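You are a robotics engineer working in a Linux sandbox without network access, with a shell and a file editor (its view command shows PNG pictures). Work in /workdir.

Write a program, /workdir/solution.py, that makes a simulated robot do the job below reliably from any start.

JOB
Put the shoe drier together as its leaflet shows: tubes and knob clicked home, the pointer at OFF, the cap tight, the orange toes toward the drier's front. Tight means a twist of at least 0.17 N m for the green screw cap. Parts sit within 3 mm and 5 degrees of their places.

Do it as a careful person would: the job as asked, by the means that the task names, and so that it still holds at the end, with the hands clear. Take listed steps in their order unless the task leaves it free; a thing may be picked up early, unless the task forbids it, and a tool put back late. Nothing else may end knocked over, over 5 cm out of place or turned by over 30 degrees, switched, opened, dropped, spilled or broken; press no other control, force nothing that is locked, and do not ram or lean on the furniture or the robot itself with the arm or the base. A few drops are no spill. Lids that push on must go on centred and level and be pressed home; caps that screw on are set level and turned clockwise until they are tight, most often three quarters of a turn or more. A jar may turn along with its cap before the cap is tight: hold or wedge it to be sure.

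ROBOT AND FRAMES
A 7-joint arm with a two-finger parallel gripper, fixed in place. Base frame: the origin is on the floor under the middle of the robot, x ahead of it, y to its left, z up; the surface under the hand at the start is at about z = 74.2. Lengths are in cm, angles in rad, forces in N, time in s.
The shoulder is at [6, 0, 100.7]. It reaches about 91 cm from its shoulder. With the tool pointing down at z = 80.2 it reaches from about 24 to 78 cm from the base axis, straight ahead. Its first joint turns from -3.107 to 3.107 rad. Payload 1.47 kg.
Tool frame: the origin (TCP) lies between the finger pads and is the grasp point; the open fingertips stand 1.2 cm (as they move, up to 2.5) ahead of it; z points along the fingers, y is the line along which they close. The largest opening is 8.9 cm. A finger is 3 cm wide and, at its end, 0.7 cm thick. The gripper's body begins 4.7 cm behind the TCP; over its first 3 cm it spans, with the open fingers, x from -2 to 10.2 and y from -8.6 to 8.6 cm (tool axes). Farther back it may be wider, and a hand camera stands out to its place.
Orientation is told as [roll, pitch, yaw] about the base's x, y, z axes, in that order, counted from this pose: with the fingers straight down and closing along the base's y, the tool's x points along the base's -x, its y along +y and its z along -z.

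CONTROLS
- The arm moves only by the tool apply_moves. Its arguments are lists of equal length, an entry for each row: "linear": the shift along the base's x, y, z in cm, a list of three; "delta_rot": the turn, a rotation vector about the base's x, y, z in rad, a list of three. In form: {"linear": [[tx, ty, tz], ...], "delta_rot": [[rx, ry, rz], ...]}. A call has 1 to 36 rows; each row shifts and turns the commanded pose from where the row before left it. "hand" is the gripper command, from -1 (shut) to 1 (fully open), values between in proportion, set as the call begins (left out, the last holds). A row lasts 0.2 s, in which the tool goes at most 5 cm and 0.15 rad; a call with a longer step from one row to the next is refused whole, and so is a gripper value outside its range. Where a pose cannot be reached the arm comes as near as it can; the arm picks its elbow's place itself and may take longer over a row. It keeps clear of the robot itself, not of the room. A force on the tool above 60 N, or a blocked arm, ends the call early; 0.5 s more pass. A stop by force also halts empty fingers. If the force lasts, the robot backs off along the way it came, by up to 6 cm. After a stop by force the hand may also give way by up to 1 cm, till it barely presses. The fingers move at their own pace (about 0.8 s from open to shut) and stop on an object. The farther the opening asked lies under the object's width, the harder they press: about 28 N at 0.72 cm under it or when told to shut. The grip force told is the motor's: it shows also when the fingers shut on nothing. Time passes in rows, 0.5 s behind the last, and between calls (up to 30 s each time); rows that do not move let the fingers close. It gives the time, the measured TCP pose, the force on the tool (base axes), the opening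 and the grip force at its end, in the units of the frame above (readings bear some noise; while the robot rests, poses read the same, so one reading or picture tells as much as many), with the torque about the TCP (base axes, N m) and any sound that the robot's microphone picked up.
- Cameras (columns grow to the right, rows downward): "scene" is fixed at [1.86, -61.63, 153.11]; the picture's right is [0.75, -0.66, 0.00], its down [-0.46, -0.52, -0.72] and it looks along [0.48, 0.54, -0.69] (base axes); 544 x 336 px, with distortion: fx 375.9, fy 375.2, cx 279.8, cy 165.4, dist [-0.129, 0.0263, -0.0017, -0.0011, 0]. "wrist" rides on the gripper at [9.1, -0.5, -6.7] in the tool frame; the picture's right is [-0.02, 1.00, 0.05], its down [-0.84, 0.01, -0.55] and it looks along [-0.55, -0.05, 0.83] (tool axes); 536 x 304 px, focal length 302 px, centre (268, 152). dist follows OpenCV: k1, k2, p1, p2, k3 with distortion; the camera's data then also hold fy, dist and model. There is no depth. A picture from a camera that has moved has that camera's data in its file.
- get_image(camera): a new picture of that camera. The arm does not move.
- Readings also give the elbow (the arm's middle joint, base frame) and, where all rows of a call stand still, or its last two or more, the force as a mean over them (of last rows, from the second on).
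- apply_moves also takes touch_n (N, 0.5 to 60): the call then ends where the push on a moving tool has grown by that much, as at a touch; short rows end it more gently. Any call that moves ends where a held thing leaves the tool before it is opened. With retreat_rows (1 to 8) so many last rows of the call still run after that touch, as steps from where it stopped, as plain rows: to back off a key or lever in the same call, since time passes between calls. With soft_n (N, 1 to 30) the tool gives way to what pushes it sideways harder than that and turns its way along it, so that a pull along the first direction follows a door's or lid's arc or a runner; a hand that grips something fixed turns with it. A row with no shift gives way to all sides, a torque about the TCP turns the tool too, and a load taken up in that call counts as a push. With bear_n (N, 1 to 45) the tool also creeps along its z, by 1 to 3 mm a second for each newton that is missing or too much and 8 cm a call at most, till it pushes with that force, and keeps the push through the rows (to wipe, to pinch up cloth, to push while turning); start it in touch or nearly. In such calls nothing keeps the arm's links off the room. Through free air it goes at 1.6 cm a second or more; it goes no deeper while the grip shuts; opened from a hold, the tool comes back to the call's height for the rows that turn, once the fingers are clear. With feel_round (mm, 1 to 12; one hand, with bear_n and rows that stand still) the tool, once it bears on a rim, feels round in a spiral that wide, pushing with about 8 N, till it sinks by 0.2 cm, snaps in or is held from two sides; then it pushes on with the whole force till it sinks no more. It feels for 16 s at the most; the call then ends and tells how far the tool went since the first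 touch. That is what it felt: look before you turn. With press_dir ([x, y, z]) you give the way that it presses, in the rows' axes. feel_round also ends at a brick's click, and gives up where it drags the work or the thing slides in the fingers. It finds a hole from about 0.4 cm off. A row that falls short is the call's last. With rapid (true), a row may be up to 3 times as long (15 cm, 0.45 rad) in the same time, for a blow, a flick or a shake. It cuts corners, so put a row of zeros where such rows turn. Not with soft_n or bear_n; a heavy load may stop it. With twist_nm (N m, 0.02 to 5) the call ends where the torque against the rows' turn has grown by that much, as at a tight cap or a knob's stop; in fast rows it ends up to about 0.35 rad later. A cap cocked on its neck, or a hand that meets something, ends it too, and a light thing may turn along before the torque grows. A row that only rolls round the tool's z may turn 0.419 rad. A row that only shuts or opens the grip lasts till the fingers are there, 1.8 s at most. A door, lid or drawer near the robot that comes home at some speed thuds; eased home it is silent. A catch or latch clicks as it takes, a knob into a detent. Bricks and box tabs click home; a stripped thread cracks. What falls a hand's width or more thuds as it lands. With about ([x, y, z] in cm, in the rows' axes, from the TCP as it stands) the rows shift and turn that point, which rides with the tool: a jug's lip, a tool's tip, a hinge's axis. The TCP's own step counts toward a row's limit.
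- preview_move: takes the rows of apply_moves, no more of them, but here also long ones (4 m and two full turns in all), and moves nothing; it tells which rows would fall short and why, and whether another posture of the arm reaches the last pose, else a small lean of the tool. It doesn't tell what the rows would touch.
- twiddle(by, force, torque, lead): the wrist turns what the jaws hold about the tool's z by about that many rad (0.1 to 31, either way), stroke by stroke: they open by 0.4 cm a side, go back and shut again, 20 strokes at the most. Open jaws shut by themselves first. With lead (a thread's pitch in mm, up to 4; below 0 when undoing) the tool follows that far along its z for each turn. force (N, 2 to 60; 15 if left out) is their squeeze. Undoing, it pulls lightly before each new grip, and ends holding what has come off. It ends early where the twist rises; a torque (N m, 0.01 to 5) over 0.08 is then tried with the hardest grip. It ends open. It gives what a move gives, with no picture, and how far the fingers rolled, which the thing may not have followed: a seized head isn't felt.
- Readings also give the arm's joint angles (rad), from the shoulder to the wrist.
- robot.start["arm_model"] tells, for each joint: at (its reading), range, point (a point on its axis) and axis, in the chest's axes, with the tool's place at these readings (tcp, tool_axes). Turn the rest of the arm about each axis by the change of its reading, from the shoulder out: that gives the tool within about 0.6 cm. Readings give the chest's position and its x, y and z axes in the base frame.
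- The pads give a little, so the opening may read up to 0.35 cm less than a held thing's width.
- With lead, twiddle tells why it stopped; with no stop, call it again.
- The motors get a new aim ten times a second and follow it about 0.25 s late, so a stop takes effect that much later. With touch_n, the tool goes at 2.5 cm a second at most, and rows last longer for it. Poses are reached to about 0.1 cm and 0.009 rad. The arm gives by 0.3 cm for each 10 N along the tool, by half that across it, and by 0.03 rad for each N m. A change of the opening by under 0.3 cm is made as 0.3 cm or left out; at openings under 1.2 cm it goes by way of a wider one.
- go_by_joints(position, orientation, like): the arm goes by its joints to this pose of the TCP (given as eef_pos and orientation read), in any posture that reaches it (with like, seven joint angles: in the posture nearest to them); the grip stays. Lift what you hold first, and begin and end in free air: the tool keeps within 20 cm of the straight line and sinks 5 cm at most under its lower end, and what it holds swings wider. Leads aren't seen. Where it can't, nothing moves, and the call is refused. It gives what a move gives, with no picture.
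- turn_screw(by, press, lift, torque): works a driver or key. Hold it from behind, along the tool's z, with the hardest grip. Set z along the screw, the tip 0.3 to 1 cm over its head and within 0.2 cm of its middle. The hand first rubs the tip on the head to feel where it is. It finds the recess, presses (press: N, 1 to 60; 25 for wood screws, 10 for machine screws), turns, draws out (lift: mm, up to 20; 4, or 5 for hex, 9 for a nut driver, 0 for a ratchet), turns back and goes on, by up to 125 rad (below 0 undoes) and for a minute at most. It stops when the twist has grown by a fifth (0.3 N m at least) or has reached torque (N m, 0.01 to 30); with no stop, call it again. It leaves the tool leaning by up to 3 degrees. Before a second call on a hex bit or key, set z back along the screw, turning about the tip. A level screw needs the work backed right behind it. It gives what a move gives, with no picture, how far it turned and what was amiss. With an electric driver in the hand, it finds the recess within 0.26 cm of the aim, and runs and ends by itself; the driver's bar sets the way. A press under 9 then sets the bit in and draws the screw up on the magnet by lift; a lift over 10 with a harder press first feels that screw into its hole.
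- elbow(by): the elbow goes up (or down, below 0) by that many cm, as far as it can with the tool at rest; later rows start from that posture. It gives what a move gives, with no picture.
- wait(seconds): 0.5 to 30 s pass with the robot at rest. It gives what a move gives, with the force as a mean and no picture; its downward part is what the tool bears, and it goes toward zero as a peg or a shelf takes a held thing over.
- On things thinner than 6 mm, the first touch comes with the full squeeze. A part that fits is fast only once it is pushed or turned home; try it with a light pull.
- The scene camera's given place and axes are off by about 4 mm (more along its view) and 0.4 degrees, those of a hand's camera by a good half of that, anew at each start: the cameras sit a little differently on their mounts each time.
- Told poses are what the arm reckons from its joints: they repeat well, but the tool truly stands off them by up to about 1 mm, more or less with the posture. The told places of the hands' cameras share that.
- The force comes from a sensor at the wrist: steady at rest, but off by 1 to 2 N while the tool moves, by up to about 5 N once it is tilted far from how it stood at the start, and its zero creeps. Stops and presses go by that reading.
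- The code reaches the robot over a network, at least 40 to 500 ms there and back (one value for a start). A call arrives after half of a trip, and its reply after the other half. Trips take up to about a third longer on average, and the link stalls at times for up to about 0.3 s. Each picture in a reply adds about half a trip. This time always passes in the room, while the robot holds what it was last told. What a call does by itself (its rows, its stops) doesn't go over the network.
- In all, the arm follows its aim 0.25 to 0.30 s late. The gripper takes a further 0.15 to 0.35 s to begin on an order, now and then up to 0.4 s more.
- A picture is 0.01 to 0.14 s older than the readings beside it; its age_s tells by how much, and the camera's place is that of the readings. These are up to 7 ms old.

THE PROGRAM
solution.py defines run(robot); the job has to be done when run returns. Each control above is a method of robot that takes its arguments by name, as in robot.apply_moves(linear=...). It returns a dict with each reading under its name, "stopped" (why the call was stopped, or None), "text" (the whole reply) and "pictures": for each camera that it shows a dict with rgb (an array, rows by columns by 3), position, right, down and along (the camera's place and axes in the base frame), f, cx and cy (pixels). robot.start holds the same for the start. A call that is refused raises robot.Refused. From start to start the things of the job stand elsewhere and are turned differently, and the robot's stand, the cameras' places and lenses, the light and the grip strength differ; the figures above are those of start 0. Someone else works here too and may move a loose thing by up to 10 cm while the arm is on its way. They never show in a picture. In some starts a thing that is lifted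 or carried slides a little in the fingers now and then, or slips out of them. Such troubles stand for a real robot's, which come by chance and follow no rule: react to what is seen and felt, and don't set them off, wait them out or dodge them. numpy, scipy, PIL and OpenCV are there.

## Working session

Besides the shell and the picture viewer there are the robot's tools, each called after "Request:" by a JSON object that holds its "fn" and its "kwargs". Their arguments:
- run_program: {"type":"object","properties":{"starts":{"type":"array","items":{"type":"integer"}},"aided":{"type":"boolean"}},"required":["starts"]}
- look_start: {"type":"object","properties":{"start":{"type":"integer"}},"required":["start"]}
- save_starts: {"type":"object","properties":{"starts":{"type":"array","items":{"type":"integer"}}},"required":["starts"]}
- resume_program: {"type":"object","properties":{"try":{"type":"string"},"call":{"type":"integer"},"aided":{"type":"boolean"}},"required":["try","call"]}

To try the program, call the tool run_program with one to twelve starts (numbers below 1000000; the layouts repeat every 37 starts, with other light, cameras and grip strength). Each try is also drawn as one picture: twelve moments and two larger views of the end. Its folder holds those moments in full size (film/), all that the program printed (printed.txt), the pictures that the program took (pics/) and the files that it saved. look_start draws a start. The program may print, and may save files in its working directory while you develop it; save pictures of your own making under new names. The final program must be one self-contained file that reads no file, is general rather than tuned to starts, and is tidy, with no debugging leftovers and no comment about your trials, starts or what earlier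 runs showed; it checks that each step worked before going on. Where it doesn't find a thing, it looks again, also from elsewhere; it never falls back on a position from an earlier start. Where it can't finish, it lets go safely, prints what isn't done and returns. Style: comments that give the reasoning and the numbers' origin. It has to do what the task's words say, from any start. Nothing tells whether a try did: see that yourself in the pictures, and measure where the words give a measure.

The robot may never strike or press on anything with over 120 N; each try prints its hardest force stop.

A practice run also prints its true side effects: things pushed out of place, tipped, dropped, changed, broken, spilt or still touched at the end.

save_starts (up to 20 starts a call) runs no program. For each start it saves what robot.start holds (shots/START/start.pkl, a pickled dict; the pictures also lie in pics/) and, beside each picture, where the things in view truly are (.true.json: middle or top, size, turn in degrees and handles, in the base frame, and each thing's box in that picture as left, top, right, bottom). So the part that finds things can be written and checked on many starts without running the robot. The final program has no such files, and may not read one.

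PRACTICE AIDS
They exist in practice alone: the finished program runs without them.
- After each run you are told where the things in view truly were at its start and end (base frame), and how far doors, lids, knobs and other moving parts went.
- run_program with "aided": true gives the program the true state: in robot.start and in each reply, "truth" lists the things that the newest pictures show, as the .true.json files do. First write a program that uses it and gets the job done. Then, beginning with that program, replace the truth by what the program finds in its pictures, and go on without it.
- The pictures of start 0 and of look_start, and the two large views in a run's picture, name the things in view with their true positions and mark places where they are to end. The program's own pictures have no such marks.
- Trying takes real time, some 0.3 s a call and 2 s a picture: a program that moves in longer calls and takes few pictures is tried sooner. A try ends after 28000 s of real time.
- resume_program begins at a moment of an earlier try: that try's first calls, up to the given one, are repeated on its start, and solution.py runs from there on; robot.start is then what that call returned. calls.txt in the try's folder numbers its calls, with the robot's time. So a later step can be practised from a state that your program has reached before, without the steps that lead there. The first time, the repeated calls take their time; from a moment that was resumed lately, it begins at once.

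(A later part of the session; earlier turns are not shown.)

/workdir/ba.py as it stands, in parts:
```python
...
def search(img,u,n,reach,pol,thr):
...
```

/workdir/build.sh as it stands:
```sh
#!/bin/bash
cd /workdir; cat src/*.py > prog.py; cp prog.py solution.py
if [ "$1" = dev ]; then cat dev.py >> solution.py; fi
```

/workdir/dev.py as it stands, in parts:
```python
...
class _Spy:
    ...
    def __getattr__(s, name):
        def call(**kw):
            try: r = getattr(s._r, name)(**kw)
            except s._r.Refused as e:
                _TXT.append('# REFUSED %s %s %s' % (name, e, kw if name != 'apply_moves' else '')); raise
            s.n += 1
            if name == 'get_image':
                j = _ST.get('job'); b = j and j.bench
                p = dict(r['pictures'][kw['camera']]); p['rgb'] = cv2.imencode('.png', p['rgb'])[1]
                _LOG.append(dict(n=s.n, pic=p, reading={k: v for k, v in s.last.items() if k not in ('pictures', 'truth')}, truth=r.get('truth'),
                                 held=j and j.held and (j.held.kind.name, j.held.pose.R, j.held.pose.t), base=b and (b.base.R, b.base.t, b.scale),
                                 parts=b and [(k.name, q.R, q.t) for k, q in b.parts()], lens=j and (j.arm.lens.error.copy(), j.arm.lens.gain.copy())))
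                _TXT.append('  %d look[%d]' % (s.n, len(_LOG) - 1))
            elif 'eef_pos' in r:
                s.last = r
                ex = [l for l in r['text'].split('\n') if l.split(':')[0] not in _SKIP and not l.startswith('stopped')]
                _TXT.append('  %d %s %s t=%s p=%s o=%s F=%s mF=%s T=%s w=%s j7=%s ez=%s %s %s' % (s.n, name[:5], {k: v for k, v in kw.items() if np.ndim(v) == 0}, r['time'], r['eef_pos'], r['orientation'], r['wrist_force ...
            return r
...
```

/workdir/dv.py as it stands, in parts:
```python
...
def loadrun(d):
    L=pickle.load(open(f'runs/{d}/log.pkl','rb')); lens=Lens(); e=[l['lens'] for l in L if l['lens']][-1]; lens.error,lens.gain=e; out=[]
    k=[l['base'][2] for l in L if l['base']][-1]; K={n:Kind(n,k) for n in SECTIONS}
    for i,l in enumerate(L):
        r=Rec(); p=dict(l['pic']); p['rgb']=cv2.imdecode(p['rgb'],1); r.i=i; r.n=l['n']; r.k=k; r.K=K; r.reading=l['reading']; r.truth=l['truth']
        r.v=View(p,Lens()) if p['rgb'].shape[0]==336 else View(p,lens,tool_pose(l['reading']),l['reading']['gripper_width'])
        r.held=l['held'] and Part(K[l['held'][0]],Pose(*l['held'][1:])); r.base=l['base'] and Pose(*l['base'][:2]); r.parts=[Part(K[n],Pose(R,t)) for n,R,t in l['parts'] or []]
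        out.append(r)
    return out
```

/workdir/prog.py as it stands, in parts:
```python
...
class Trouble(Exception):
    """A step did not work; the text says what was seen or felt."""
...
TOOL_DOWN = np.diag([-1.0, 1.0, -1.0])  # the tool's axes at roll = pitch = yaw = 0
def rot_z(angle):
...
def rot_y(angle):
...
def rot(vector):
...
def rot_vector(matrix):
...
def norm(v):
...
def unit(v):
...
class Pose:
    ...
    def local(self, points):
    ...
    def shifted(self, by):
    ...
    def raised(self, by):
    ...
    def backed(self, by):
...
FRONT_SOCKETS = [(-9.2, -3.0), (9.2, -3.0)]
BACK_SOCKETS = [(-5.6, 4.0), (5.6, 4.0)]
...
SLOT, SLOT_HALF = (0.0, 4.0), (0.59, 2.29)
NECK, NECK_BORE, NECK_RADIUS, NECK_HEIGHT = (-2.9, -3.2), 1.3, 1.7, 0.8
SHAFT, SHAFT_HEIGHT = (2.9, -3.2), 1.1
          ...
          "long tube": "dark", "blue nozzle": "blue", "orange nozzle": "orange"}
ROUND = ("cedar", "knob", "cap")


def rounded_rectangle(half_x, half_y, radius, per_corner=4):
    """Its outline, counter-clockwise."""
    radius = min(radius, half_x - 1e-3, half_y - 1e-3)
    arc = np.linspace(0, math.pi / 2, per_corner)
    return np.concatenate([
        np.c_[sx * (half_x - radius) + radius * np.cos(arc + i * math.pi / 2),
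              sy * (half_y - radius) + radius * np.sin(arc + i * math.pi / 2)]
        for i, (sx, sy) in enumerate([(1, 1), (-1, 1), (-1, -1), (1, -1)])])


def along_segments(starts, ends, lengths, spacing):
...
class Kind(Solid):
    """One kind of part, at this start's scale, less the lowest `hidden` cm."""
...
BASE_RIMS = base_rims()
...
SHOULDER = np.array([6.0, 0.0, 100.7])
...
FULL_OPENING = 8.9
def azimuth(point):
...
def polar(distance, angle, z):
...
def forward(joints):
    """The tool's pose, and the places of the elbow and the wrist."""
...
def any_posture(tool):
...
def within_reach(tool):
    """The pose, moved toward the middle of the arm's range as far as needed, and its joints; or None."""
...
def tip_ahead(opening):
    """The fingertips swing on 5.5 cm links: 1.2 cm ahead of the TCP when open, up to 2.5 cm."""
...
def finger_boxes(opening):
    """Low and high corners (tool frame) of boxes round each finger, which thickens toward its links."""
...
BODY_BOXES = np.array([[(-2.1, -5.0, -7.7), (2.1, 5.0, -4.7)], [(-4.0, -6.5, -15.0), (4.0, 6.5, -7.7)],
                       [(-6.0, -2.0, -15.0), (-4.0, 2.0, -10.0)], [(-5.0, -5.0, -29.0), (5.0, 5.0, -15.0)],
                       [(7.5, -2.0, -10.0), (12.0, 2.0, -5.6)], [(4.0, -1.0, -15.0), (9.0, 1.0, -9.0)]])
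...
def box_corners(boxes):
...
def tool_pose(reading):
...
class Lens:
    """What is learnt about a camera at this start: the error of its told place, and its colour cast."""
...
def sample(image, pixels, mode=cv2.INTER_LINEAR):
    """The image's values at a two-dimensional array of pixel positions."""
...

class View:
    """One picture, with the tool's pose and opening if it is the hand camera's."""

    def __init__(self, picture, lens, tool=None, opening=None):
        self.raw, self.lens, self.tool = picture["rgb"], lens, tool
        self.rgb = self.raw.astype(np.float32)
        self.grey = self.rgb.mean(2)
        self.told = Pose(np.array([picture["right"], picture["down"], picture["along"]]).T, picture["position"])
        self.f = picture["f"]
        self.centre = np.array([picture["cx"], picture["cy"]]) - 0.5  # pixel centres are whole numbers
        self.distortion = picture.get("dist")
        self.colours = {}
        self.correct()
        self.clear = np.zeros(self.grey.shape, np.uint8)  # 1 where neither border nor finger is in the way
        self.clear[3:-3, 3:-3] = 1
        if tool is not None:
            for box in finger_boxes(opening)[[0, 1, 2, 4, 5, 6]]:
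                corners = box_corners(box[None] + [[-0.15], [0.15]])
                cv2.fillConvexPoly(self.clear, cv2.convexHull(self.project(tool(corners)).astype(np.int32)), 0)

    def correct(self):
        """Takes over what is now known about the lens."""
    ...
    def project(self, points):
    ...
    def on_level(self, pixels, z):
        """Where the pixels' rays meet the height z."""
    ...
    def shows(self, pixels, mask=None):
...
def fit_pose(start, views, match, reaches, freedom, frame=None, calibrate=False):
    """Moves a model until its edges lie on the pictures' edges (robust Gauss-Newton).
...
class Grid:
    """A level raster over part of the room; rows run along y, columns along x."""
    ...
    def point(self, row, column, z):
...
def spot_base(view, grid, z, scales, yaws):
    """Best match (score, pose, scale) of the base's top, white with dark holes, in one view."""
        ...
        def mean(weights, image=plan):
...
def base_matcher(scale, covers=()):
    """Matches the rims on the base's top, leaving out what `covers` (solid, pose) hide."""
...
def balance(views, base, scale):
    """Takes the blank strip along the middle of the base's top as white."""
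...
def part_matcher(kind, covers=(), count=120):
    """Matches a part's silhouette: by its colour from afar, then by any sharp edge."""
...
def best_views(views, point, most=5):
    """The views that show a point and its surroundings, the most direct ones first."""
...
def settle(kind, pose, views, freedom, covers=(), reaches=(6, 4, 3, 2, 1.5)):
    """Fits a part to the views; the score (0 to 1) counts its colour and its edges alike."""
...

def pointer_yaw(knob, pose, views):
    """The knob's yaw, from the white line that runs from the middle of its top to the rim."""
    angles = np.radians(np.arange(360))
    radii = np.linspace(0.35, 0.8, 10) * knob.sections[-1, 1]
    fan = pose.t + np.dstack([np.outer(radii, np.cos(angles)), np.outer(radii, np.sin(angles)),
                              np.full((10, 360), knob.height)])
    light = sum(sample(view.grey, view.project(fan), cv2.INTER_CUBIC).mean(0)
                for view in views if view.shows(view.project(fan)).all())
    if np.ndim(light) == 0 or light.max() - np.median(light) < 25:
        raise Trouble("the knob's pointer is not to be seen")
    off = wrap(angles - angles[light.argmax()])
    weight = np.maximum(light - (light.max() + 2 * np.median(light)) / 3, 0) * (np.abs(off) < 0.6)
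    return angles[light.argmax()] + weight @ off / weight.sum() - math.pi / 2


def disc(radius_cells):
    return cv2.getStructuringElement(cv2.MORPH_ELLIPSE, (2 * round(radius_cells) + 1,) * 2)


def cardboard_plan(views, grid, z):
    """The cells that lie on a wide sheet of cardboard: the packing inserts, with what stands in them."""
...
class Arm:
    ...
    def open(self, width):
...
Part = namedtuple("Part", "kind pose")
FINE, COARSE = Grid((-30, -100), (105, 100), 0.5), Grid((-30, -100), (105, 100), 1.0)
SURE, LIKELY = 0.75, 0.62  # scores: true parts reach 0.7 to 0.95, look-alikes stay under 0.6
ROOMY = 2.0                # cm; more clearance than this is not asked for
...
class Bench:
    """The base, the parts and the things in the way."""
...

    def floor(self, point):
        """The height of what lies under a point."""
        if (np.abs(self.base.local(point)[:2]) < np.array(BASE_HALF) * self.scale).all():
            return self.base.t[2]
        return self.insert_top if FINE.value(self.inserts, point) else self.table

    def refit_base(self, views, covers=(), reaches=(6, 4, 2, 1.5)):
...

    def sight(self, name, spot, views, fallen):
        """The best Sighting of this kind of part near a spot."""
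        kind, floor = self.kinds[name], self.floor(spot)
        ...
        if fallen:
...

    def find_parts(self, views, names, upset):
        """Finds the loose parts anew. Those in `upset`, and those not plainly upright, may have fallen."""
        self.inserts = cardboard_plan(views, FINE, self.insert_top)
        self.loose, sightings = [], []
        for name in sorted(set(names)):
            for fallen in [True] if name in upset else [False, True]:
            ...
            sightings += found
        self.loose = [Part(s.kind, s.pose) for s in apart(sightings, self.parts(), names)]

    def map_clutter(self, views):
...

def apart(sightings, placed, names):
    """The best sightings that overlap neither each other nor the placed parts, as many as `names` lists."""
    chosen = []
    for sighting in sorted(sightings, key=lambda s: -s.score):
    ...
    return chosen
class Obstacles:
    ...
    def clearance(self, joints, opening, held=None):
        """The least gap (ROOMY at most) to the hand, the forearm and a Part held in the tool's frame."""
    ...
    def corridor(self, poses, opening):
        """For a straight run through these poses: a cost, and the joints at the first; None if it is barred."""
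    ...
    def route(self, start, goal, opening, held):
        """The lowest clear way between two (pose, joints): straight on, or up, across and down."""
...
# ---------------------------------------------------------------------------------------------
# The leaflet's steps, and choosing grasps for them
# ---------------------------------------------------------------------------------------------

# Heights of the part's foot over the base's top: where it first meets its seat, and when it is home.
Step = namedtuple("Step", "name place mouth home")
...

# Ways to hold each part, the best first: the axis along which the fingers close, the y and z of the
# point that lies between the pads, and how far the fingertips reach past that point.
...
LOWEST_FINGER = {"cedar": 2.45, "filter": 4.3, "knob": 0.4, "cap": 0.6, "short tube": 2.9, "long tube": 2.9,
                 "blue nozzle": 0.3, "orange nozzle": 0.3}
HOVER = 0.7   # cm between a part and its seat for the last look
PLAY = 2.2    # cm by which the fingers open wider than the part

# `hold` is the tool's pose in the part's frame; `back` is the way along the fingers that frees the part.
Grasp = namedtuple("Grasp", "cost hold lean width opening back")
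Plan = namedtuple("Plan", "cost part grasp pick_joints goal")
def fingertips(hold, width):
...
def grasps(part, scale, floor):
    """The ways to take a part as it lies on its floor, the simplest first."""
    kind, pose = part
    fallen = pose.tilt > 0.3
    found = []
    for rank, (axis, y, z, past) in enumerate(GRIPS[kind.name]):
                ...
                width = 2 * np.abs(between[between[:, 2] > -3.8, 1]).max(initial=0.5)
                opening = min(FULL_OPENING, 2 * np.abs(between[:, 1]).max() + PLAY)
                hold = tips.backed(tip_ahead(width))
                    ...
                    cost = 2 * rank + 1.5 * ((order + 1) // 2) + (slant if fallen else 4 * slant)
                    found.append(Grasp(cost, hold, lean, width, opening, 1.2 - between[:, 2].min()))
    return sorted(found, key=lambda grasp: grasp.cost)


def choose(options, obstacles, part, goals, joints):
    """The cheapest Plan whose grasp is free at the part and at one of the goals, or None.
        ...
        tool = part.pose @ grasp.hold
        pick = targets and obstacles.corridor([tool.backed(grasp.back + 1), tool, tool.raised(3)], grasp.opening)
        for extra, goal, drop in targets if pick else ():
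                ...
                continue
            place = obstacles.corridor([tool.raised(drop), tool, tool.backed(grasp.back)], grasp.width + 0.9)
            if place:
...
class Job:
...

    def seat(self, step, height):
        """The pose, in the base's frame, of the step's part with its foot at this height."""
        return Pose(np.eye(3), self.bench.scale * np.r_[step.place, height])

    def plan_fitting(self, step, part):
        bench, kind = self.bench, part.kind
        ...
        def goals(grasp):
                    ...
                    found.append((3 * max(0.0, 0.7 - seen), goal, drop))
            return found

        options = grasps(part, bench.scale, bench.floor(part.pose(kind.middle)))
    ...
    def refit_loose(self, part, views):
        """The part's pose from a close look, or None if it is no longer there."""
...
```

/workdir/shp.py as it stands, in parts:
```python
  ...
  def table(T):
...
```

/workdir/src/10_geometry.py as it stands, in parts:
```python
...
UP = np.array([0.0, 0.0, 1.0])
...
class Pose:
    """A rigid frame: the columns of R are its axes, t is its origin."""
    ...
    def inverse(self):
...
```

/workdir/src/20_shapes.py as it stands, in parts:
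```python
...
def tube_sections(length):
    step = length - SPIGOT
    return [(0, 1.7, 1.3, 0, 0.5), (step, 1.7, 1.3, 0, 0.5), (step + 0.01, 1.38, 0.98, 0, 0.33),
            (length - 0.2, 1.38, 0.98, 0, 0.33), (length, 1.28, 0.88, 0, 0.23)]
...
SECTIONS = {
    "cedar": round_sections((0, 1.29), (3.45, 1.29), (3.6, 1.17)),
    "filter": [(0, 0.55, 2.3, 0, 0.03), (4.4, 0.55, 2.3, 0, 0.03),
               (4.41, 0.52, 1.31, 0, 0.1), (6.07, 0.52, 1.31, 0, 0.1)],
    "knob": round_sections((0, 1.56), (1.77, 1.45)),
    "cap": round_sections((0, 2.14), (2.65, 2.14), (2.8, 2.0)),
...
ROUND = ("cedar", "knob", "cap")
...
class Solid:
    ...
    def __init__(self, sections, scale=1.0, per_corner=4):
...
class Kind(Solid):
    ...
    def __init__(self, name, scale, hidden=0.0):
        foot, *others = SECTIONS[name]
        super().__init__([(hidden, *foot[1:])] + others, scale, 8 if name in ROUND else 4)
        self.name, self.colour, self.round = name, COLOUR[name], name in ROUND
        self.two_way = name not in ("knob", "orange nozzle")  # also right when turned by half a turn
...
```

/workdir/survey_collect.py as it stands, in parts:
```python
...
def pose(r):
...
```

View /workdir/v/a.png

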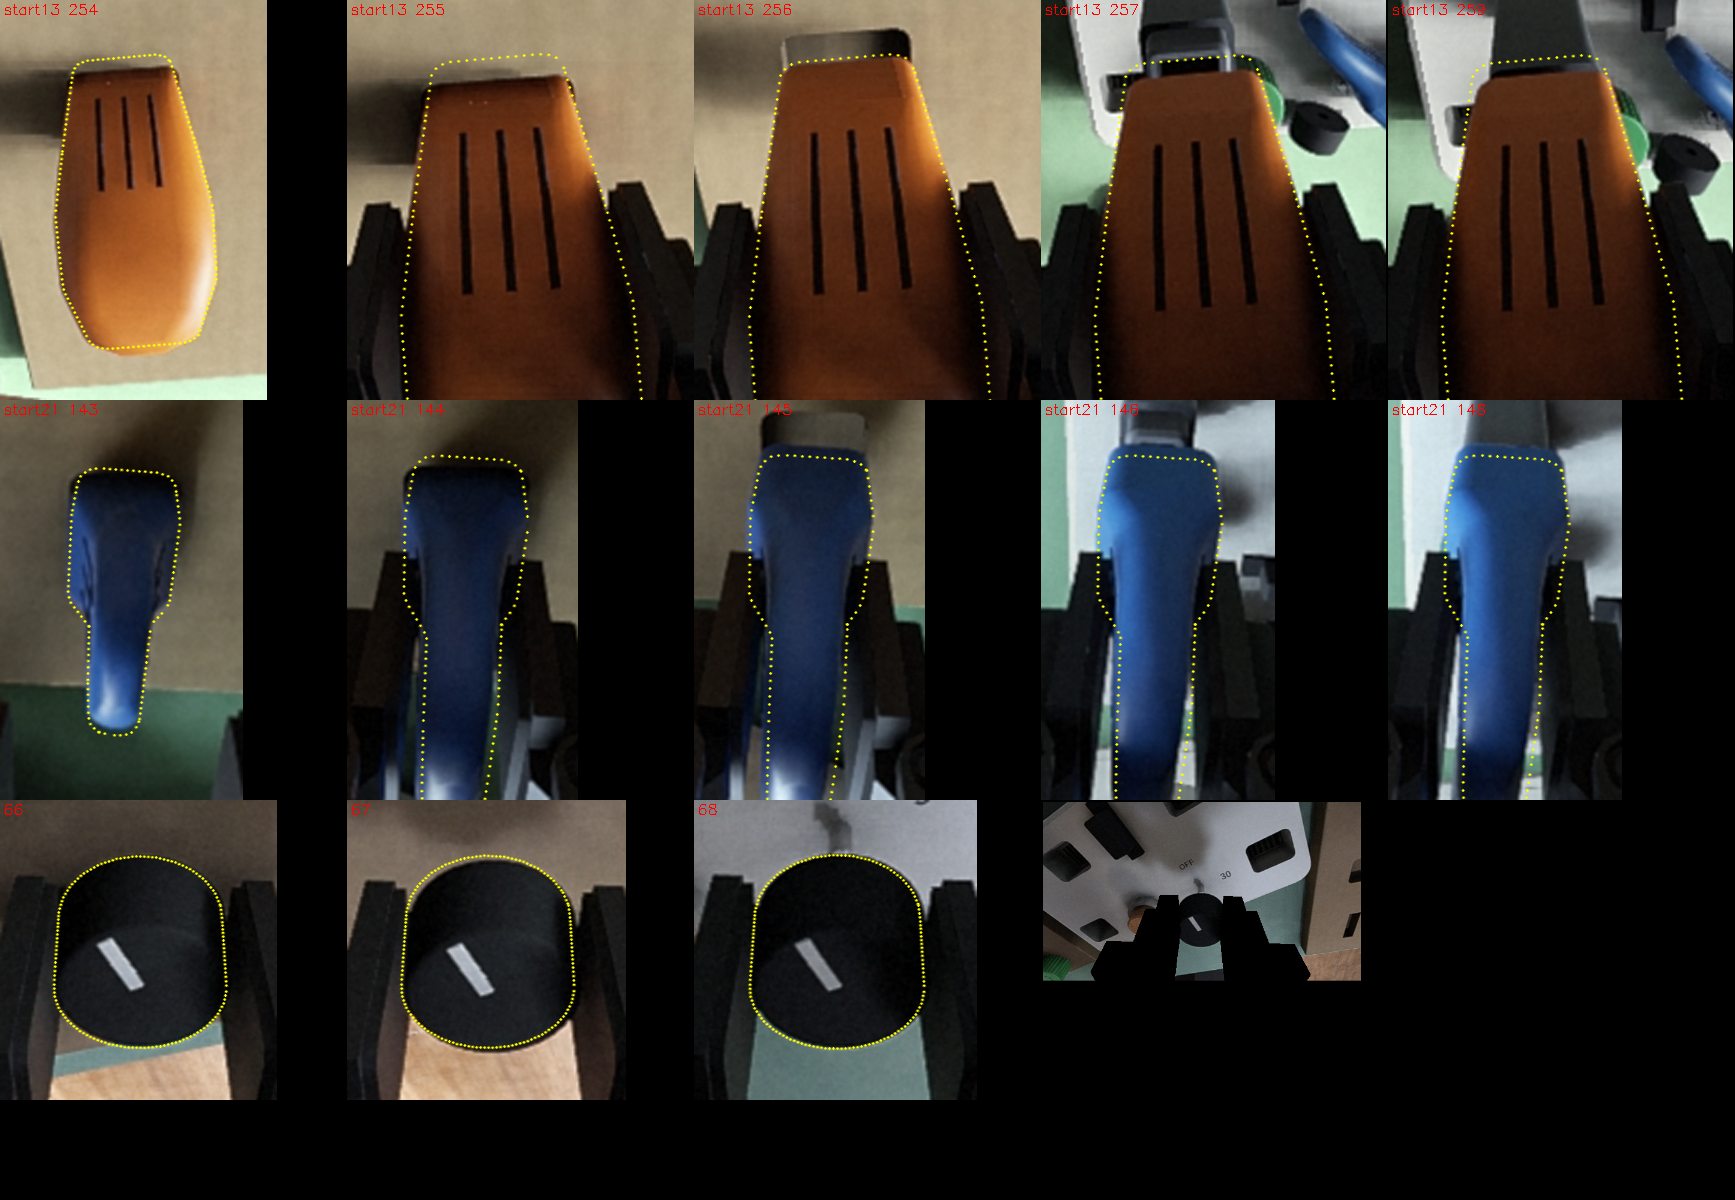

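```bash
cd /workdir
python - <<'E'
s=open('src/20_shapes.py').read()
s=s.replace("return [(0, 1.7, 1.3, 0, 0.5), (step,","return [(0, 1.6, 1.2, 0, 0.4), (0.2, 1.7, 1.3, 0, 0.5), (step,")
s=s.replace('''        foot, *others = SECTIONS[name]
        super().__init__([(hidden, *foot[1:])] + others, scale, 8 if name in ROUND else 4)
''','''        sections = np.array(SECTIONS[name])
        cut = [np.interp(hidden, sections[:, 0], column) for column in sections.T]
        super().__init__([cut, *sections[sections[:, 0] > hidden]], scale, 8 if name in ROUND else 4)
''')
open('src/20_shapes.py','w').write(s)
E
./build.sh dev; cat > t9.py <<'E'
from dv import *
import re,copy
def cases(d):
    R=loadrun(d); T=open(f'runs/{d}/trace.txt').read().split('\n'); out=[]; cur=None
    mount=R[0].v.tool.inverse()@R[0].v.told
    for i,l in enumerate(T):
        if l.startswith('# PLAN'): cur=None
        if l.startswith('# touch'):
            k=int(re.search(r'look\[(\d+)',T[i+1]).group(1)); cur=k
        if l.startswith('# down') and cur:
            m=np.array(re.findall(r'\[([^]]*)\]',l)[0].split(),float); home=float(l.split()[-1]); k=cur; kd=R[k].held.kind
            if abs(m[2]-home)>0.25 and not(kd.name=='cap' and abs(m[2]+.35)<.1): continue
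            V=[]
            for r in R[k-2:k+1]:
                v=copy.copy(r.v); v.told=mount; v.correct(); V.append(v)
            out.append((d,kd,R[k].held.pose,R[k+1].held.pose.t[:2]-m[:2],V))
    return out
C=sum([cases('009_start%d'%s) for s in (2,13,21,24)],[])
pads=Pose(np.eye(3),[0,0,1]); res={}
for d,kd,P,true,V in C:
    fr=(0.1,0.06,0.01,0.003,0.01 if kd.round else 0.02,0.003); row='%s %-13s prior %s'%(d[9:].ljust(2),kd.name,np.round((P.t[:2]-true)*100).astype(int))
    res.setdefault('prior',[]).append(P.t[:2]-true)
    for nm,vs in (('hov',V[1:2]),('tch',V[2:]),('all',V)):
        for rn,re_ in (('n',(2,2,1.5)),('w',(12,8,5,3,2,1.5))):
            f=fit_pose(P,vs,part_matcher(kd,count=400),re_,fr,pads); e=f.pose.t[:2]-true
            row+=' | %s%s %3d %3d %.2f'%(nm,rn,*np.round(e*100),f.support); res.setdefault(nm+rn,[]).append(e)
    print(row)
for k,v in res.items(): print(k,np.mean(v,0),np.std(v,0),np.median(np.abs(v),0))
E
python t9.py
```

```text
2  cedar         prior [ 6 11] | hovn  -1   7 0.87 | hovw   4  -1 0.86 | tchn   7  11 0.85 | tchw   7  -1 0.92 | alln  -4   8 0.64 | allw  -3   2 0.69
2  short tube    prior [5 4] | hovn   1  -1 0.96 | hovw   1  -1 0.96 | tchn   1  -1 0.88 | tchw   1  -1 0.88 | alln   2   0 0.94 | allw   2   0 0.94
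2  blue nozzle   prior [11 -9] | hovn  12  -9 0.94 | hovw  12  -9 0.93 | tchn  14  -8 0.94 | tchw  14  -9 0.91 | alln  16  -9 0.96 | allw  15  -9 0.96
13 cedar         prior [7 1] | hovn  11  -3 0.99 | hovw  13  -3 0.96 | tchn   6  -3 1.00 | tchw   7  -3 0.99 | alln   2  -3 0.75 | allw   2  -3 0.76
13 filter        prior [0 7] | hovn   8   1 0.92 | hovw  14   1 0.89 | tchn   4   0 0.98 | tchw   3   1 0.93 | alln  -1   1 0.75 | allw -12   2 0.79
13 cap           prior [-1 -5] | hovn   5  -5 0.99 | hovw   4  -3 0.96 | tchn   5  -4 0.98 | tchw   4  -4 0.98 | alln   9  -6 0.89 | allw   6  -4 0.92
13 short tube    prior [13  1] | hovn   7  -4 1.00 | hovw  50   2 0.81 | tchn   8  -4 1.00 | tchw  41   1 0.72 | alln   9  -3 1.00 | allw   9  -3 0.91
13 long tube     prior [8 8] | hovn  12  -2 0.97 | hovw  12  -2 0.96 | tchn  12  -2 0.98 | tchw  12  -2 0.98 | alln  13  -1 0.99 | allw  13  -1 0.99
13 long tube     prior [14  1] | hovn  15  -2 1.00 | hovw  15  -2 1.00 | tchn  15  -3 1.00 | tchw  15  -3 1.00 | alln  16  -1 1.00 | allw  16  -1 1.00
13 orange nozzle prior [ 29 -14] | hovn  24 -10 0.78 | hovw   7 -12 0.82 | tchn  34 -10 0.86 | tchw   7 -10 0.81 | alln  29 -10 0.83 | allw   3 -12 0.93
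21 filter        prior [ 4 -1] | hovn  12   1 0.98 | hovw  12   1 0.98 | tchn  12   1 1.00 | tchw  12   1 1.00 | alln  13   1 0.96 | allw  13   1 0.95
21 cap           prior [ 1 -1] | hovn   8  -1 0.94 | hovw   8  -1 0.94 | tchn   8   0 0.97 | tchw   8  -1 0.96 | alln  11  -1 0.88 | allw -37  -5 0.38
21 short tube    prior [14  5] | hovn   4  11 0.97 | hovw   4  11 0.97 | tchn   3  11 0.92 | tchw   3  11 0.97 | alln   5  10 0.93 | allw   4  10 0.93
21 long tube     prior [-13  14] | hovn -14   7 0.96 | hovw -14   8 0.95 | tchn -14   6 0.98 | tchw -14  -5 0.59 | alln -12   7 0.97 | allw -12   9 0.97
21 long tube     prior [-6  3] | hovn  -8  -1 0.96 | hovw  10  -1 0.86 | tchn  -6  -1 0.99 | tchw  26  -2 0.86 | alln  -6  -1 0.96 | allw  33  -3 0.87
21 blue nozzle   prior [-19  -7] | hovn  -8  -7 0.70 | hovw  12  -9 0.79 | tchn   2  -7 0.72 | tchw  10  -8 0.82 | alln   8  -5 0.85 | allw  11  -5 0.86
21 blue nozzle   prior [0 5] | hovn   6   5 0.95 | hovw   6   5 0.94 | tchn   4   5 0.93 | tchw   4   5 0.93 | alln   4   5 0.95 | allw   4   5 0.94
21 orange nozzle prior [-2  2] | hovn  -2   0 0.84 | hovw  -2   0 0.81 | tchn  -1   0 0.86 | tchw  -1   0 0.83 | alln  -2   0 0.94 | allw  -1   0 0.86
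24 cedar         prior [13 -4] | hovn  14  -3 0.95 | hovw  18  -3 0.97 | tchn  11  -3 0.98 | tchw  15  -3 0.92 | alln   6  -4 0.99 | allw   7  -3 0.99
24 filter        prior [6 3] | hovn  17  -1 0.74 | hovw  16  -1 0.86 | tchn  -9   1 0.68 | tchw  -9   1 0.69 | alln  21  -1 0.69 | allw  20  -1 0.80
24 short tube    prior [ 0 -7] | hovn  -5  -6 0.92 | hovw  -1  -6 0.88 | tchn  -4  -6 0.83 | tchw  23  -6 0.86 | alln  -4  -6 0.94 | allw  -4  -6 0.93
24 short tube    prior [10  7] | hovn  -3   1 0.89 | hovw  27  -5 0.71 | tchn  -2   1 0.94 | tchw  -2   0 0.94 | alln  -2   1 0.94 | allw  -1   1 0.94
24 long tube     prior [3 7] | hovn  -5   5 0.97 | hovw  24   5 0.86 | tchn  -7   5 0.96 | tchw  20   5 0.86 | alln  -6   6 0.96 | allw  29   9 0.78
24 long tube     prior [ 0 -2] | hovn  -4  -4 0.97 | hovw  -4  -4 0.96 | tchn  -5  -4 0.91 | tchw  -5  -4 0.92 | alln  -4  -3 0.92 | allw  -4  -3 0.90
24 blue nozzle   prior [-6 -1] | hovn   1  -1 0.86 | hovw   1  -1 0.86 | tchn   1  -1 0.86 | tchw   1  -1 0.87 | alln   4  -1 0.84 | allw   4  -1 0.86
24 blue nozzle   prior [ 4 -8] | hovn  -6 -10 0.96 | hovw  -6 -11 0.98 | tchn  -6 -10 0.97 | tchw  -6 -11 0.98 | alln  -2 -10 0.78 | allw  -2 -10 0.78
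24 orange nozzle prior [ 7 -9] | hovn  -2 -12 0.97 | hovw  -2 -13 0.99 | tchn  -2 -12 0.99 | tchw  -2 -13 1.00 | alln  -2 -13 0.97 | allw  -2 -13 0.97
24 orange nozzle prior [ 3 -9] | hovn  -3  -8 1.00 | hovw  -3  -9 0.97 | tchn  -3  -8 0.98 | tchw  -3  -9 0.95 | alln  -3  -8 0.99 | allw  -3  -8 0.97
prior [0.04 0.  ] [0.09  0.067] [0.061 0.052]
hovn [ 0.034 -0.019] [0.089 0.055] [0.065 0.039]
hovw [ 0.086 -0.022] [0.121 0.056] [0.093 0.033]
tchn [ 0.03  -0.017] [0.093 0.057] [0.059 0.036]
tchw [ 0.068 -0.025] [0.114 0.051] [0.072 0.031]
alln [ 0.043 -0.017] [0.092 0.056] [0.054 0.035]
allw [ 0.039 -0.019] [0.131 0.058] [0.053 0.033]
```

```bash
cd /workdir && cat > src/60_arm.py <<'E'
# ---------------------------------------------------------------------------------------------
# Driving the arm
# ---------------------------------------------------------------------------------------------

GIVE_ALONG, GIVE_ACROSS = 0.03, 0.015  # cm for each N on the tool


class Slipped(Trouble):
    """The held part has left the fingers."""


class Arm:
    """The robot's controls in terms of poses. `aim` is the commanded pose, `tool` the measured one."""

    def __init__(self, robot):
        self.robot, self.lens, self.sounds, self.zero = robot, Lens(), [], np.zeros(4)
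        self.take(robot.start)
        self.aim = self.tool
        picture = robot.get_image(camera="wrist")["pictures"]["wrist"]
        self.eye = View(picture, self.lens, self.tool, self.opening)  # kept for the camera's geometry
        self.mount = self.tool.inverse() @ self.eye.told

    def take(self, reading):
        self.tool, self.joints = tool_pose(reading), np.array(reading["joint angles"])
        self.opening, self.stopped = reading["gripper_width"], reading.get("stopped")
        self.load = np.r_[reading.get("mean force", reading["wrist_force"]), reading["torque"][2]]
        for heard in re.findall(r"^heard: (.*)", reading.get("text", ""), re.MULTILINE):
            self.sounds += re.findall(r"\w+", heard)
        if self.stopped and "left the tool" in self.stopped:
            self.aim = self.tool
            raise Slipped("the part slipped out of the fingers")

    def tare(self):
        """The sensor's zero creeps, so it is taken anew whenever the hand rests in free air."""
        self.zero = self.load

    @property
    def force(self):
        return (self.load - self.zero)[:3]

    @property
    def twist(self):
        """The torque against a clockwise turn about the vertical."""
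        return (self.load - self.zero)[3]

    def look(self):
        picture = self.robot.get_image(camera="wrist")["pictures"]["wrist"]
        self.tool = camera_pose(picture) @ self.mount.inverse()  # the arm may have settled since the last reading
        return View(picture, self.lens, self.tool, self.opening)

    def would_see(self, tool, point):
        pixel = self.eye.project(self.eye.tool(tool.local(point)))
        return (pixel > 25).all() and (pixel < np.array(self.eye.grey.shape[::-1]) - 25).all()

    def move(self, goal, step=3.0, turn=0.14, pivot=None, still=0, **options):
        """Goes straight to the goal, turning about `pivot`. Gives the reason if it was stopped."""
        start = self.aim
        pivot = start.t if pivot is None else pivot
        rotation = rot_vector(goal.R @ start.R.T)
        shift = goal.t - start.turned(rotation, pivot).t
        count = math.ceil(max(1, norm(shift) / step, norm(rotation) / turn))
        poses = [start.turned(rotation * part, pivot).shifted(shift * part) for part in np.linspace(0, 1, count + 1)]
        rest = [[0.0, 0.0, 0.0]] * still
        for first in range(0, count, 36 - still):
            leg = poses[first:first + 37 - still]
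            self.take(self.robot.apply_moves(linear=np.diff([pose.t for pose in leg], axis=0).tolist() + rest,
                                             delta_rot=[(rotation / count).tolist()] * (len(leg) - 1) + rest,
                                             **options))
            self.aim = leg[-1]
            if self.stopped:
                # After a touch the robot's aim stays on the line of the move; otherwise it is the measured pose.
                part = (self.tool.t - start.t) @ unit(shift) / max(norm(shift), 1e-9)
                on_line = start.turned(rotation * part, pivot).shifted(shift * part)
                self.aim = on_line if "on the row's line" in self.stopped else self.tool
                break
        return self.stopped

    def glide(self, goal, **options):
        """A straight move that is to meet nothing."""
        if self.move(goal, **options):
            raise Trouble(self.stopped)

    def touch(self, goal, force, step):
        """Goes toward the goal until something pushes back with this force, and tells whether it did."""
        stopped = self.move(goal, step=step, touch_n=force)
        if stopped and "as was asked" not in stopped:
            raise Trouble(stopped)
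        return bool(stopped)

    def trimmed(self, goal):
        """The aim that brings the measured pose to the goal, if the arm stays off its aim as it is now."""
        return goal @ self.tool.inverse() @ self.aim

    def lean(self, force):
        """One small step toward pushing down with this force, giving way to whatever pushes sideways."""
        down = np.clip(GIVE_ALONG * (force - self.force[2]), -0.25, 0.25)
        self.glide(self.aim.shifted(np.r_[0.8 * GIVE_ACROSS * self.force[:2], -down]), still=2)

    def swing(self, goal, joints):
        """Goes by the joints, which keeps the elbow high; straight if the robot finds no such way."""
        orientation = Rotation.from_matrix(goal.R @ TOOL_DOWN).as_euler("xyz")
        try:
            self.take(self.robot.go_by_joints(position=goal.t.tolist(), orientation=orientation.tolist(),
                                              like=joints.tolist()))
        except self.robot.Refused:
            for between in np.linspace(self.joints, joints, 2 + int(np.abs(joints - self.joints).max() / 0.6))[1:-1]:
                self.glide(forward(between)[0])
            self.glide(goal)
        self.aim = self.tool if self.stopped else goal
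        if self.stopped:
            raise Trouble(self.stopped)

    def open(self, width):
        self.move(self.aim, still=1, hand=float(np.clip(2 * width / FULL_OPENING - 1, -1, 1)))

    def shut(self):
        self.open(0.0)


E
python - <<'E'
s=open('src/40_views.py').read()
s=s.replace('''class View:
''','''def camera_pose(picture):
    return Pose(np.array([picture["right"], picture["down"], picture["along"]]).T, picture["position"])


class View:
''').replace('''self.told = Pose(np.array([picture["right"], picture["down"], picture["along"]]).T, picture["position"])
        self.f = picture["f"]''','''self.told, self.f = camera_pose(picture), picture["f"]''')
open('src/40_views.py','w').write(s)

s=open('src/50_finding.py').read()
a=s.index("def pointer_yaw"); b=s.index("def disc(")
s=s[:a]+'''def pointer_turn(knob, pose, views):
    """By how much the knob is turned from this pose, going by the white line on its top; None if none shows."""
    top = knob.sections[-1, 1]
    x, y = np.meshgrid(*[np.linspace(-top, top, 81)] * 2)
    face = pose(np.dstack([x, y, np.full_like(x, knob.height)]))
    views = [view for view in views if view.shows(view.project(face)).mean() > 0.6]
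    if not views:
        return None
    light = np.mean([sample(view.grey, view.project(face), cv2.INTER_CUBIC) for view in views], axis=0)
    light = (light - np.median(light[np.hypot(x, y) < 0.8 * top])) * (np.hypot(x, y) < 0.85 * top)
    peak = np.unravel_index(np.argmax(light * (np.hypot(x, y) < 0.65 * top)), light.shape)
    if light[peak] < 20:
        return None
    labels = ndimage.label(light > 0.5 * light[peak])[0]
    line = np.c_[x[labels == labels[peak]], y[labels == labels[peak]]]
    # The line's own direction does not depend on where exactly the knob's middle is taken to be.
    along = np.linalg.svd(line - line.mean(0), full_matrices=False)[2][0]
    along *= np.sign(along @ line.mean(0))
    return math.atan2(-along[0], along[1])


def with_pointer(kind, pose, views):
    """The pose, turned so that a knob's pointer lies where it is seen."""
    turn = pointer_turn(kind, pose, views) if kind.name == "knob" else None
    return Pose(pose.R @ rot_z(turn or 0.0), pose.t)


'''+s[b:]
open('src/50_finding.py','w').write(s)

# steps move to the kit section
g=open('src/80_grasps.py').read()
a=g.index("# Heights of the part's foot"); b=g.index("# Ways to hold")
g=g[:a]+g[b:]
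g=g.replace("# The leaflet's steps, and choosing grasps for them","# Choosing grasps")
g=g.replace('''HOVER = 0.7   # cm between a part and its seat for the last look
PLAY = 2.2    # cm''','''HOVER = 1.2  # cm between a part and its seat, at least, when the hand arrives: the part may have slid
PLAY = 2.2   # cm''')
g=g.replace('''                opening = min(FULL_OPENING, 2 * np.abs(between[:, 1]).max() + PLAY)''','''                opening = min(FULL_OPENING, 2 * np.abs(between[:, 1]).max() + PLAY)''')
g+='''
def fitting_goals(arm, bench, step):
    """For choose(): the ways round in which a grasp can bring the step's part to its seat."""
    kind, seat = bench.kinds[step.name], bench.base @ bench.seat(step, step.stop)
    drop = (step.mouth - step.stop) * bench.scale + HOVER
    turns = np.radians(range(0, 360, 30 if kind.round else 180) if kind.two_way else [0])
    rims = bench.base(BASE_RIMS[0][::8] * bench.scale)

    def goals(grasp):
        if (abs(grasp.lean) > (0.01 if kind.round else 0.8)
                or fingertips(grasp.hold, grasp.width)[:, 2].min() < LOWEST_FINGER[kind.name] * bench.scale):
            return []
        found = []
        for goal in (seat.turned(turn * UP, seat.t) for turn in turns):
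            tool = goal.raised(drop) @ grasp.hold
            if arm.would_see(tool, goal.raised(drop).t):  # lining up needs the part's foot and the base in view
                seen = np.mean([arm.would_see(tool, point) for point in rims])
                found.append((3 * max(0.0, 0.7 - seen), goal, drop))
        return found

    return goals


def standing_goals(bench, near, but=None):
    """For choose(): free places on the mat at which a grasp can stand a part upright."""
    places = [(cost, Pose(rot_z(yaw), spot), 2.0) for cost, spot in bench.free_spots(near, but)
              for yaw in np.radians(range(0, 360, 45))]

    def goals(grasp):
        hand = box_corners(np.r_[finger_boxes(grasp.width), finger_boxes(grasp.opening), BODY_BOXES])
        return places if abs(grasp.lean) < 1.1 and grasp.hold(hand)[:, 2].min() > 0.12 else []

    return goals


def pressing_pose(top, obstacles, tool):
    """A pose with the shut fingertips on this point, as upright and as near the tool's yaw as can be, and its joints."""
    yaw = math.atan2(-tool.R[0, 1], tool.R[1, 1])
    options = []
    for lean, turn in itertools.product((0.0, 0.15, 0.3), np.radians(range(-180, 180, 30))):
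        axes = rot(-lean * rot_z(azimuth(top))[:, 1]) @ rot_z(yaw + turn) @ TOOL_DOWN
        pose = Pose(axes, top).backed(tip_ahead(0))
        way = obstacles.corridor([pose.raised(HOVER), pose], 0.0)
        if way:
            options.append((way[0] + 10 * lean + 0.3 * abs(turn), pose, way[1]))
    if not options:
        raise Trouble("there is no room to press it home")
    return min(options, key=lambda option: option[0])[1:]


'''
open('src/80_grasps.py','w').write(g)

s=open('src/20_shapes.py').read()
s=s.replace('''ROUND = ("cedar", "knob", "cap")
''','''ROUND = ("cedar", "knob", "cap")
SNAPPING = ("knob", "short tube", "long tube")

# The leaflet's steps, in its order. The heights are those of the part's foot over the base's top: where
# it meets the mouth of its seat, where it stops when merely set in, and where it is when it is home.
Step = namedtuple("Step", "name place mouth stop home")
STEPS = ([Step("cedar", NECK, NECK_HEIGHT, -1.4, -1.4), Step("filter", SLOT, 0.0, -4.0, -4.0),
          Step("knob", SHAFT, SHAFT_HEIGHT, 0.2, 0.05), Step("cap", NECK, NECK_HEIGHT, 0.48, 0.0)]
         + [Step("short tube", place, 0.0, -2.25, -2.4) for place in FRONT_SOCKETS]
         + [Step("long tube", place, 0.0, -2.25, -2.4) for place in BACK_SOCKETS]
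         + [Step("blue nozzle", place, 6.6, 5.0, 5.0) for place in FRONT_SOCKETS]
         + [Step("orange nozzle", place, 11.6, 10.0, 10.0) for place in BACK_SOCKETS])
''')
open('src/20_shapes.py','w').write(s)

s=open('src/70_bench.py').read()
s=s.replace('''    def floor(self, point):''','''    def seat(self, step, height):
        """The pose, in the base's frame, of the step's part with its foot at this height."""
        return Pose(np.eye(3), self.scale * np.r_[step.place, height])

    def floor(self, point):''')
s=s.replace('''    def find_parts(self, views, names, upset):
        """Finds the loose parts anew. Those in `upset`, and those not plainly upright, may have fallen."""
        self.inserts = cardboard_plan(views, FINE, self.insert_top)
        self.loose, sightings = [], []
''','''    def sight_in_seat(self, step, height, views):
        """How well the views agree with the step's part sitting in its seat at this height."""
        sunk = step.name in ("cedar", "filter", "short tube", "long tube")
        shown = Kind(step.name, self.scale, step.mouth - height if sunk else 0.0)
        pose = self.base @ self.seat(step, height)
        others = [part for part in self.parts() if norm(part.pose.t - pose.t) > 0.5]
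        views = best_views(views, pose(shown.middle)) or views
        return settle(shown, pose, views, (0.1, 0.1, 0.1, 0, 0, 0), others, (3, 2, 1.5))._replace(kind=self.kinds[step.name])

    def find_parts(self, views, steps, upset):
        """Finds the parts for these steps. Kinds in `upset`, and those not plainly upright, may have fallen."""
        self.inserts = cardboard_plan(views, FINE, self.insert_top)
        self.loose, names = [], [step.name for step in steps]
        sightings = [self.sight_in_seat(step, step.stop, views) for step in steps[:1] if step.name in upset]
''')
s=s.replace('''        self.loose = [Part(s.kind, s.pose) for s in apart(sightings, self.parts(), names)]
''','''        self.loose = [Part(kind, with_pointer(kind, pose, views))
                      for _, kind, pose in apart(sightings, self.parts(), names)]
''')
s=s.replace('''

def apart(''','''
    def free_spots(self, near, but=None):
        """A few (cost, place) on the mat with room all round them, well within reach."""
        cells = cv2.erode(self.mat, disc(2.5 / FINE.cell))[::3, ::3] > 0
        spots = np.c_[FINE.x[::3, ::3][cells], FINE.y[::3, ::3][cells], np.full(cells.sum(), self.table)]
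        room = cKDTree(self.obstacles(but).points[:, :2]).query(spots[:, :2])[0]
        stretch = np.maximum(0, np.abs(norm(spots[:, :2] - SHOULDER[:2]) - 47) - 12)
        costs = 0.5 * np.maximum(0, 9 - room) + 0.3 * stretch + 0.02 * norm(spots - near)
        chosen = []
        for i in np.argsort(costs):
            if len(chosen) < 6 and room[i] > 3.5 and all(norm(spots[i] - spot) > 7 for _, spot in chosen):
                chosen.append((costs[i], spots[i]))
        return chosen


def apart(''')
open('src/70_bench.py','w').write(s)
E
cat > src/85_survey.py <<'E'
# ---------------------------------------------------------------------------------------------
# Looking round with the hand camera
# ---------------------------------------------------------------------------------------------

SURVEY_HEIGHT = 122.0  # of the camera; the fingertips then pass 6 cm over the tallest thing
SAFE_HEIGHT = 109.0    # of the TCP: clear of everything on the table
BASE_TOP = 80.0        # about; the true height is fitted
# Rings of the survey: the camera's distance from the shoulder, its outward pitch, and azimuths (degrees).
RINGS = [(72, 0.0, (-50, -30, -10, 10, 30, 50)), (56, 0.0, (56, 28, 0, -28, -56)), (43, -0.15, (-52, -18, 18, 52))]
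WIDER_RINGS = [(64, 0.1, (-80, -60, -40, -20, 0, 20, 40, 60, 80)), (48, -0.1, (75, 45, 15, -15, -45, -75))]
YAWS = np.radians(np.arange(0, 360, 6))


def rise(arm):
    """Straight up to the safe height, and inward only as far as the arm's length demands."""
    while arm.aim.t[2] < SAFE_HEIGHT - 1:
        stop = within_reach(arm.aim.raised(min(12.0, SAFE_HEIGHT - arm.aim.t[2])))
        if stop is None:
            arm.glide(arm.aim.raised(4))
        else:
            arm.swing(*stop)


def views_from(arm, poses):
    """Pictures from these high poses, or from as near to them as the arm gets."""
    rise(arm)
    views = []
    for stop in filter(None, map(within_reach, poses)):
        arm.swing(*stop)
        views.append(arm.look())
    return views


def survey(arm, heading, rings):
    """Overlapping pictures from above, over a sector round the heading."""
    pitch = math.atan2(-arm.mount.R[0, 2], arm.mount.R[2, 2])
    side = 1 if azimuth(arm.tool.t) < heading else -1
    poses = []
    for distance, outward, angles in rings:
        for angle in heading + side * np.radians(angles):
            axes = rot_z(angle + math.pi) @ rot_y(pitch + outward) @ TOOL_DOWN
            poses.append(Pose(axes, polar(distance, angle, SURVEY_HEIGHT) - axes @ arm.mount.t))
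    return views_from(arm, poses)


def round_about(point, z):
    """Four upright tool poses at this height, from which the slanting camera sees a point from all sides."""
    turned = [rot_z(azimuth(point) + math.pi + turn) @ TOOL_DOWN for turn in (-2.3, -0.8, 0.8, 2.3)]
    return [Pose(axes, np.r_[point[:2], z] + 0.2 * (z - point[2]) * axes[:, 0]) for axes in turned]


def search_base(views, near, z, scales):
    """The base's rough pose and scale, and the view that shows it best; the views nearest to a point come first."""
    spotted = []
    for view in sorted(views, key=lambda v: norm(v.camera.t - near)):
        middle = view.on_level(view.centre[None], z)[0]
        spotted.append((*spot_base(view, Grid(middle - 36, middle + 36, 0.4), z, scales, YAWS), view))
        if spotted[-1][0] > 0.45 and len(spotted) > 1:
            break
    return max(spotted, key=lambda s: s[0])[1:]


def find_base(arm):
    """Finds the base, and on it the kit's scale and the hand camera's errors. Gives a Bench and the views taken."""
    scene = View(arm.robot.get_image(camera="scene")["pictures"]["scene"], Lens())
    guess = spot_base(scene, Grid((15, -75), (85, 75), 0.5), BASE_TOP, [1.0], YAWS)[1].t
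    views, freedom = [], (2, 2, 2, 0, 0, 0.1)
    for heading, rings in ((azimuth(guess), RINGS), (0.0, WIDER_RINGS)):
        views += survey(arm, heading, rings)
        pose, scale, view = search_base(views, guess, BASE_TOP, (0.94, 1.0, 1.06))
        fit = fit_pose(pose, [view], base_matcher(scale), (8, 5, 3), freedom)
        views += views_from(arm, round_about(fit.pose.t, SAFE_HEIGHT))
        showing = [v for v in views if v.shows(v.project(fit.pose(BASE_RIMS[0] * scale))).mean() > 0.6] or [view]
        for reaches in ((12, 10, 8, 6, 4, 3), (6, 4, 3, 2), (2, 1.5, 1.5)):
            fit = fit_pose(fit.pose, showing, base_matcher(scale), reaches, freedom, calibrate=True)
            scale *= fit.growth
        if fit.support > 0.8:
            balance(views, fit.pose, scale)
            return Bench(fit.pose, scale), views
        arm.lens.error[:] = 0
        for view in views:
            view.correct()
    raise Trouble("the drier's base is not to be seen")


E
cat > src/88_hand.py <<'E'
# ---------------------------------------------------------------------------------------------
# Handling one part
# ---------------------------------------------------------------------------------------------

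RELEASE = 1.0       # cm by which the fingers open to let go; more could brush a neighbour
ASIDE = (0.6, 0.0)  # a part set down this far off its seat is sure to stand on the rim
# The seats' chamfers take a part from about 0.15 cm off. Further tries go mostly along the hand's x,
# which the camera sees worst and the fingers do not fix.
TRIES = [(0, 0), (0.17, 0), (-0.17, 0), (0, 0.16), (0, -0.16), (0.34, 0), (-0.34, 0),
         (0.2, 0.16), (-0.2, -0.16), (-0.2, 0.16), (0.2, -0.16)]
HARDEST_PRESS = 50.0  # N; push fits take up to about 42, and the arm stops itself at 60
TIGHT = 0.25          # N m; the job asks for 0.17, and the reading is off by a few hundredths
THREAD_LEAD = 0.048   # cm for each rad


class Hand:
    """Fetches parts and fits them."""

    def __init__(self, arm, bench):
        self.arm, self.bench = arm, bench
        self.held = None   # a Part, in the tool's frame
        self.grasp = None  # the Grasp, as long as the fingers are round a part

    def in_hand(self):
        return Part(self.held.kind, self.arm.tool @ self.held.pose)

    def travel(self, goal, joints=None):
        arm = self.arm
        joints = any_posture(goal) if joints is None else joints
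        if joints is None:
            raise Trouble("the place is out of reach")
        for stop in self.bench.obstacles().route((arm.aim, arm.joints), (goal, joints), arm.opening, self.held):
            arm.swing(*stop)

    def look_at_base(self):
        """A picture by which the base's pose is brought up to date: it is light, and shifts as it is worked on."""
        view, before = self.arm.look(), self.bench.base
        seen = self.bench.refit_base([view], [self.in_hand()] if self.held else [])
        note("base", seen, self.bench.base.t - before.t, self.bench.base.yaw - before.yaw)
        return view

    # ----- Taking and leaving -----

    def inspect(self, part):
        """A fallen part, seen from close by: from afar its two ends look much alike."""
        arm, bench, middle = self.arm, self.bench, part.pose(part.kind.middle)
        obstacles, views = bench.obstacles(), []
        for poses in zip(*(round_about(middle, middle[2] + height) for height in (12, 18, 24))):
            stops = [(pose, joints) for pose, joints in filter(None, map(within_reach, poses))
                     if arm.would_see(pose, middle) and obstacles.clearance(joints, arm.opening) >= ROOMY]
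            if stops:
                self.travel(*stops[0])
                views.append(arm.look())
        bench.loose = [other for other in bench.loose if other is not part]
        score, kind, pose = bench.sight(part.kind.name, middle, views, fallen=True)
        note("inspect", score, len(views), pose and pose.t, pose and pose.R[:, 2], part.pose.t, part.pose.R[:, 2])
        bench.loose.append(Part(kind, pose) if score > LIKELY else part)
        return bench.loose[-1]

    def pick(self, plan, insist):
        """With `insist`, a place just confirmed from above is trusted even if the close look is unclear."""
        arm, bench, kind, grasp = self.arm, self.bench, plan.part.kind, plan.grasp
        self.travel((plan.part.pose @ grasp.hold).backed(grasp.back + 1), plan.pick_joints)
        arm.open(grasp.opening)
        pose = bench.refit_loose(plan.part, arm.look())
        if pose is None and not insist:
            raise Trouble("it is no longer where it was seen")
        tool = (pose or plan.part.pose) @ grasp.hold
        arm.glide(arm.trimmed(tool.backed(grasp.back)))
        self.grasp = grasp
        if arm.touch(arm.aim.backed(-grasp.back), 6, step=0.4):
            raise Trouble("the fingers met something on their way to it")
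        arm.shut()
        note("grip", arm.opening, grasp.width)
        if not -0.5 < arm.opening - grasp.width < 0.9:  # the nozzles' hollow flanks grip wider than they look
            raise Trouble("the fingers did not close on it as planned")
        # The pads centre the part and square it up; only along them does the hand's small error remain.
        self.held = Part(kind, grasp.hold.inverse().shifted(arm.tool.local(tool.t) * [1, 0, 1]))
        bench.loose = [part for part in bench.loose if part is not plan.part]
        arm.glide(arm.aim.raised(grasp.lift), step=1.0)

    def let_go(self):
        """Opens the fingers a little and draws them off what they are round."""
        arm, grasp = self.arm, self.grasp
        self.held = self.grasp = None
        if arm.opening < grasp.opening - 0.3:
            arm.open(max(arm.opening, grasp.width) + RELEASE)
        arm.glide(arm.aim.backed(grasp.back), step=1.0)

    def stand(self, goal):
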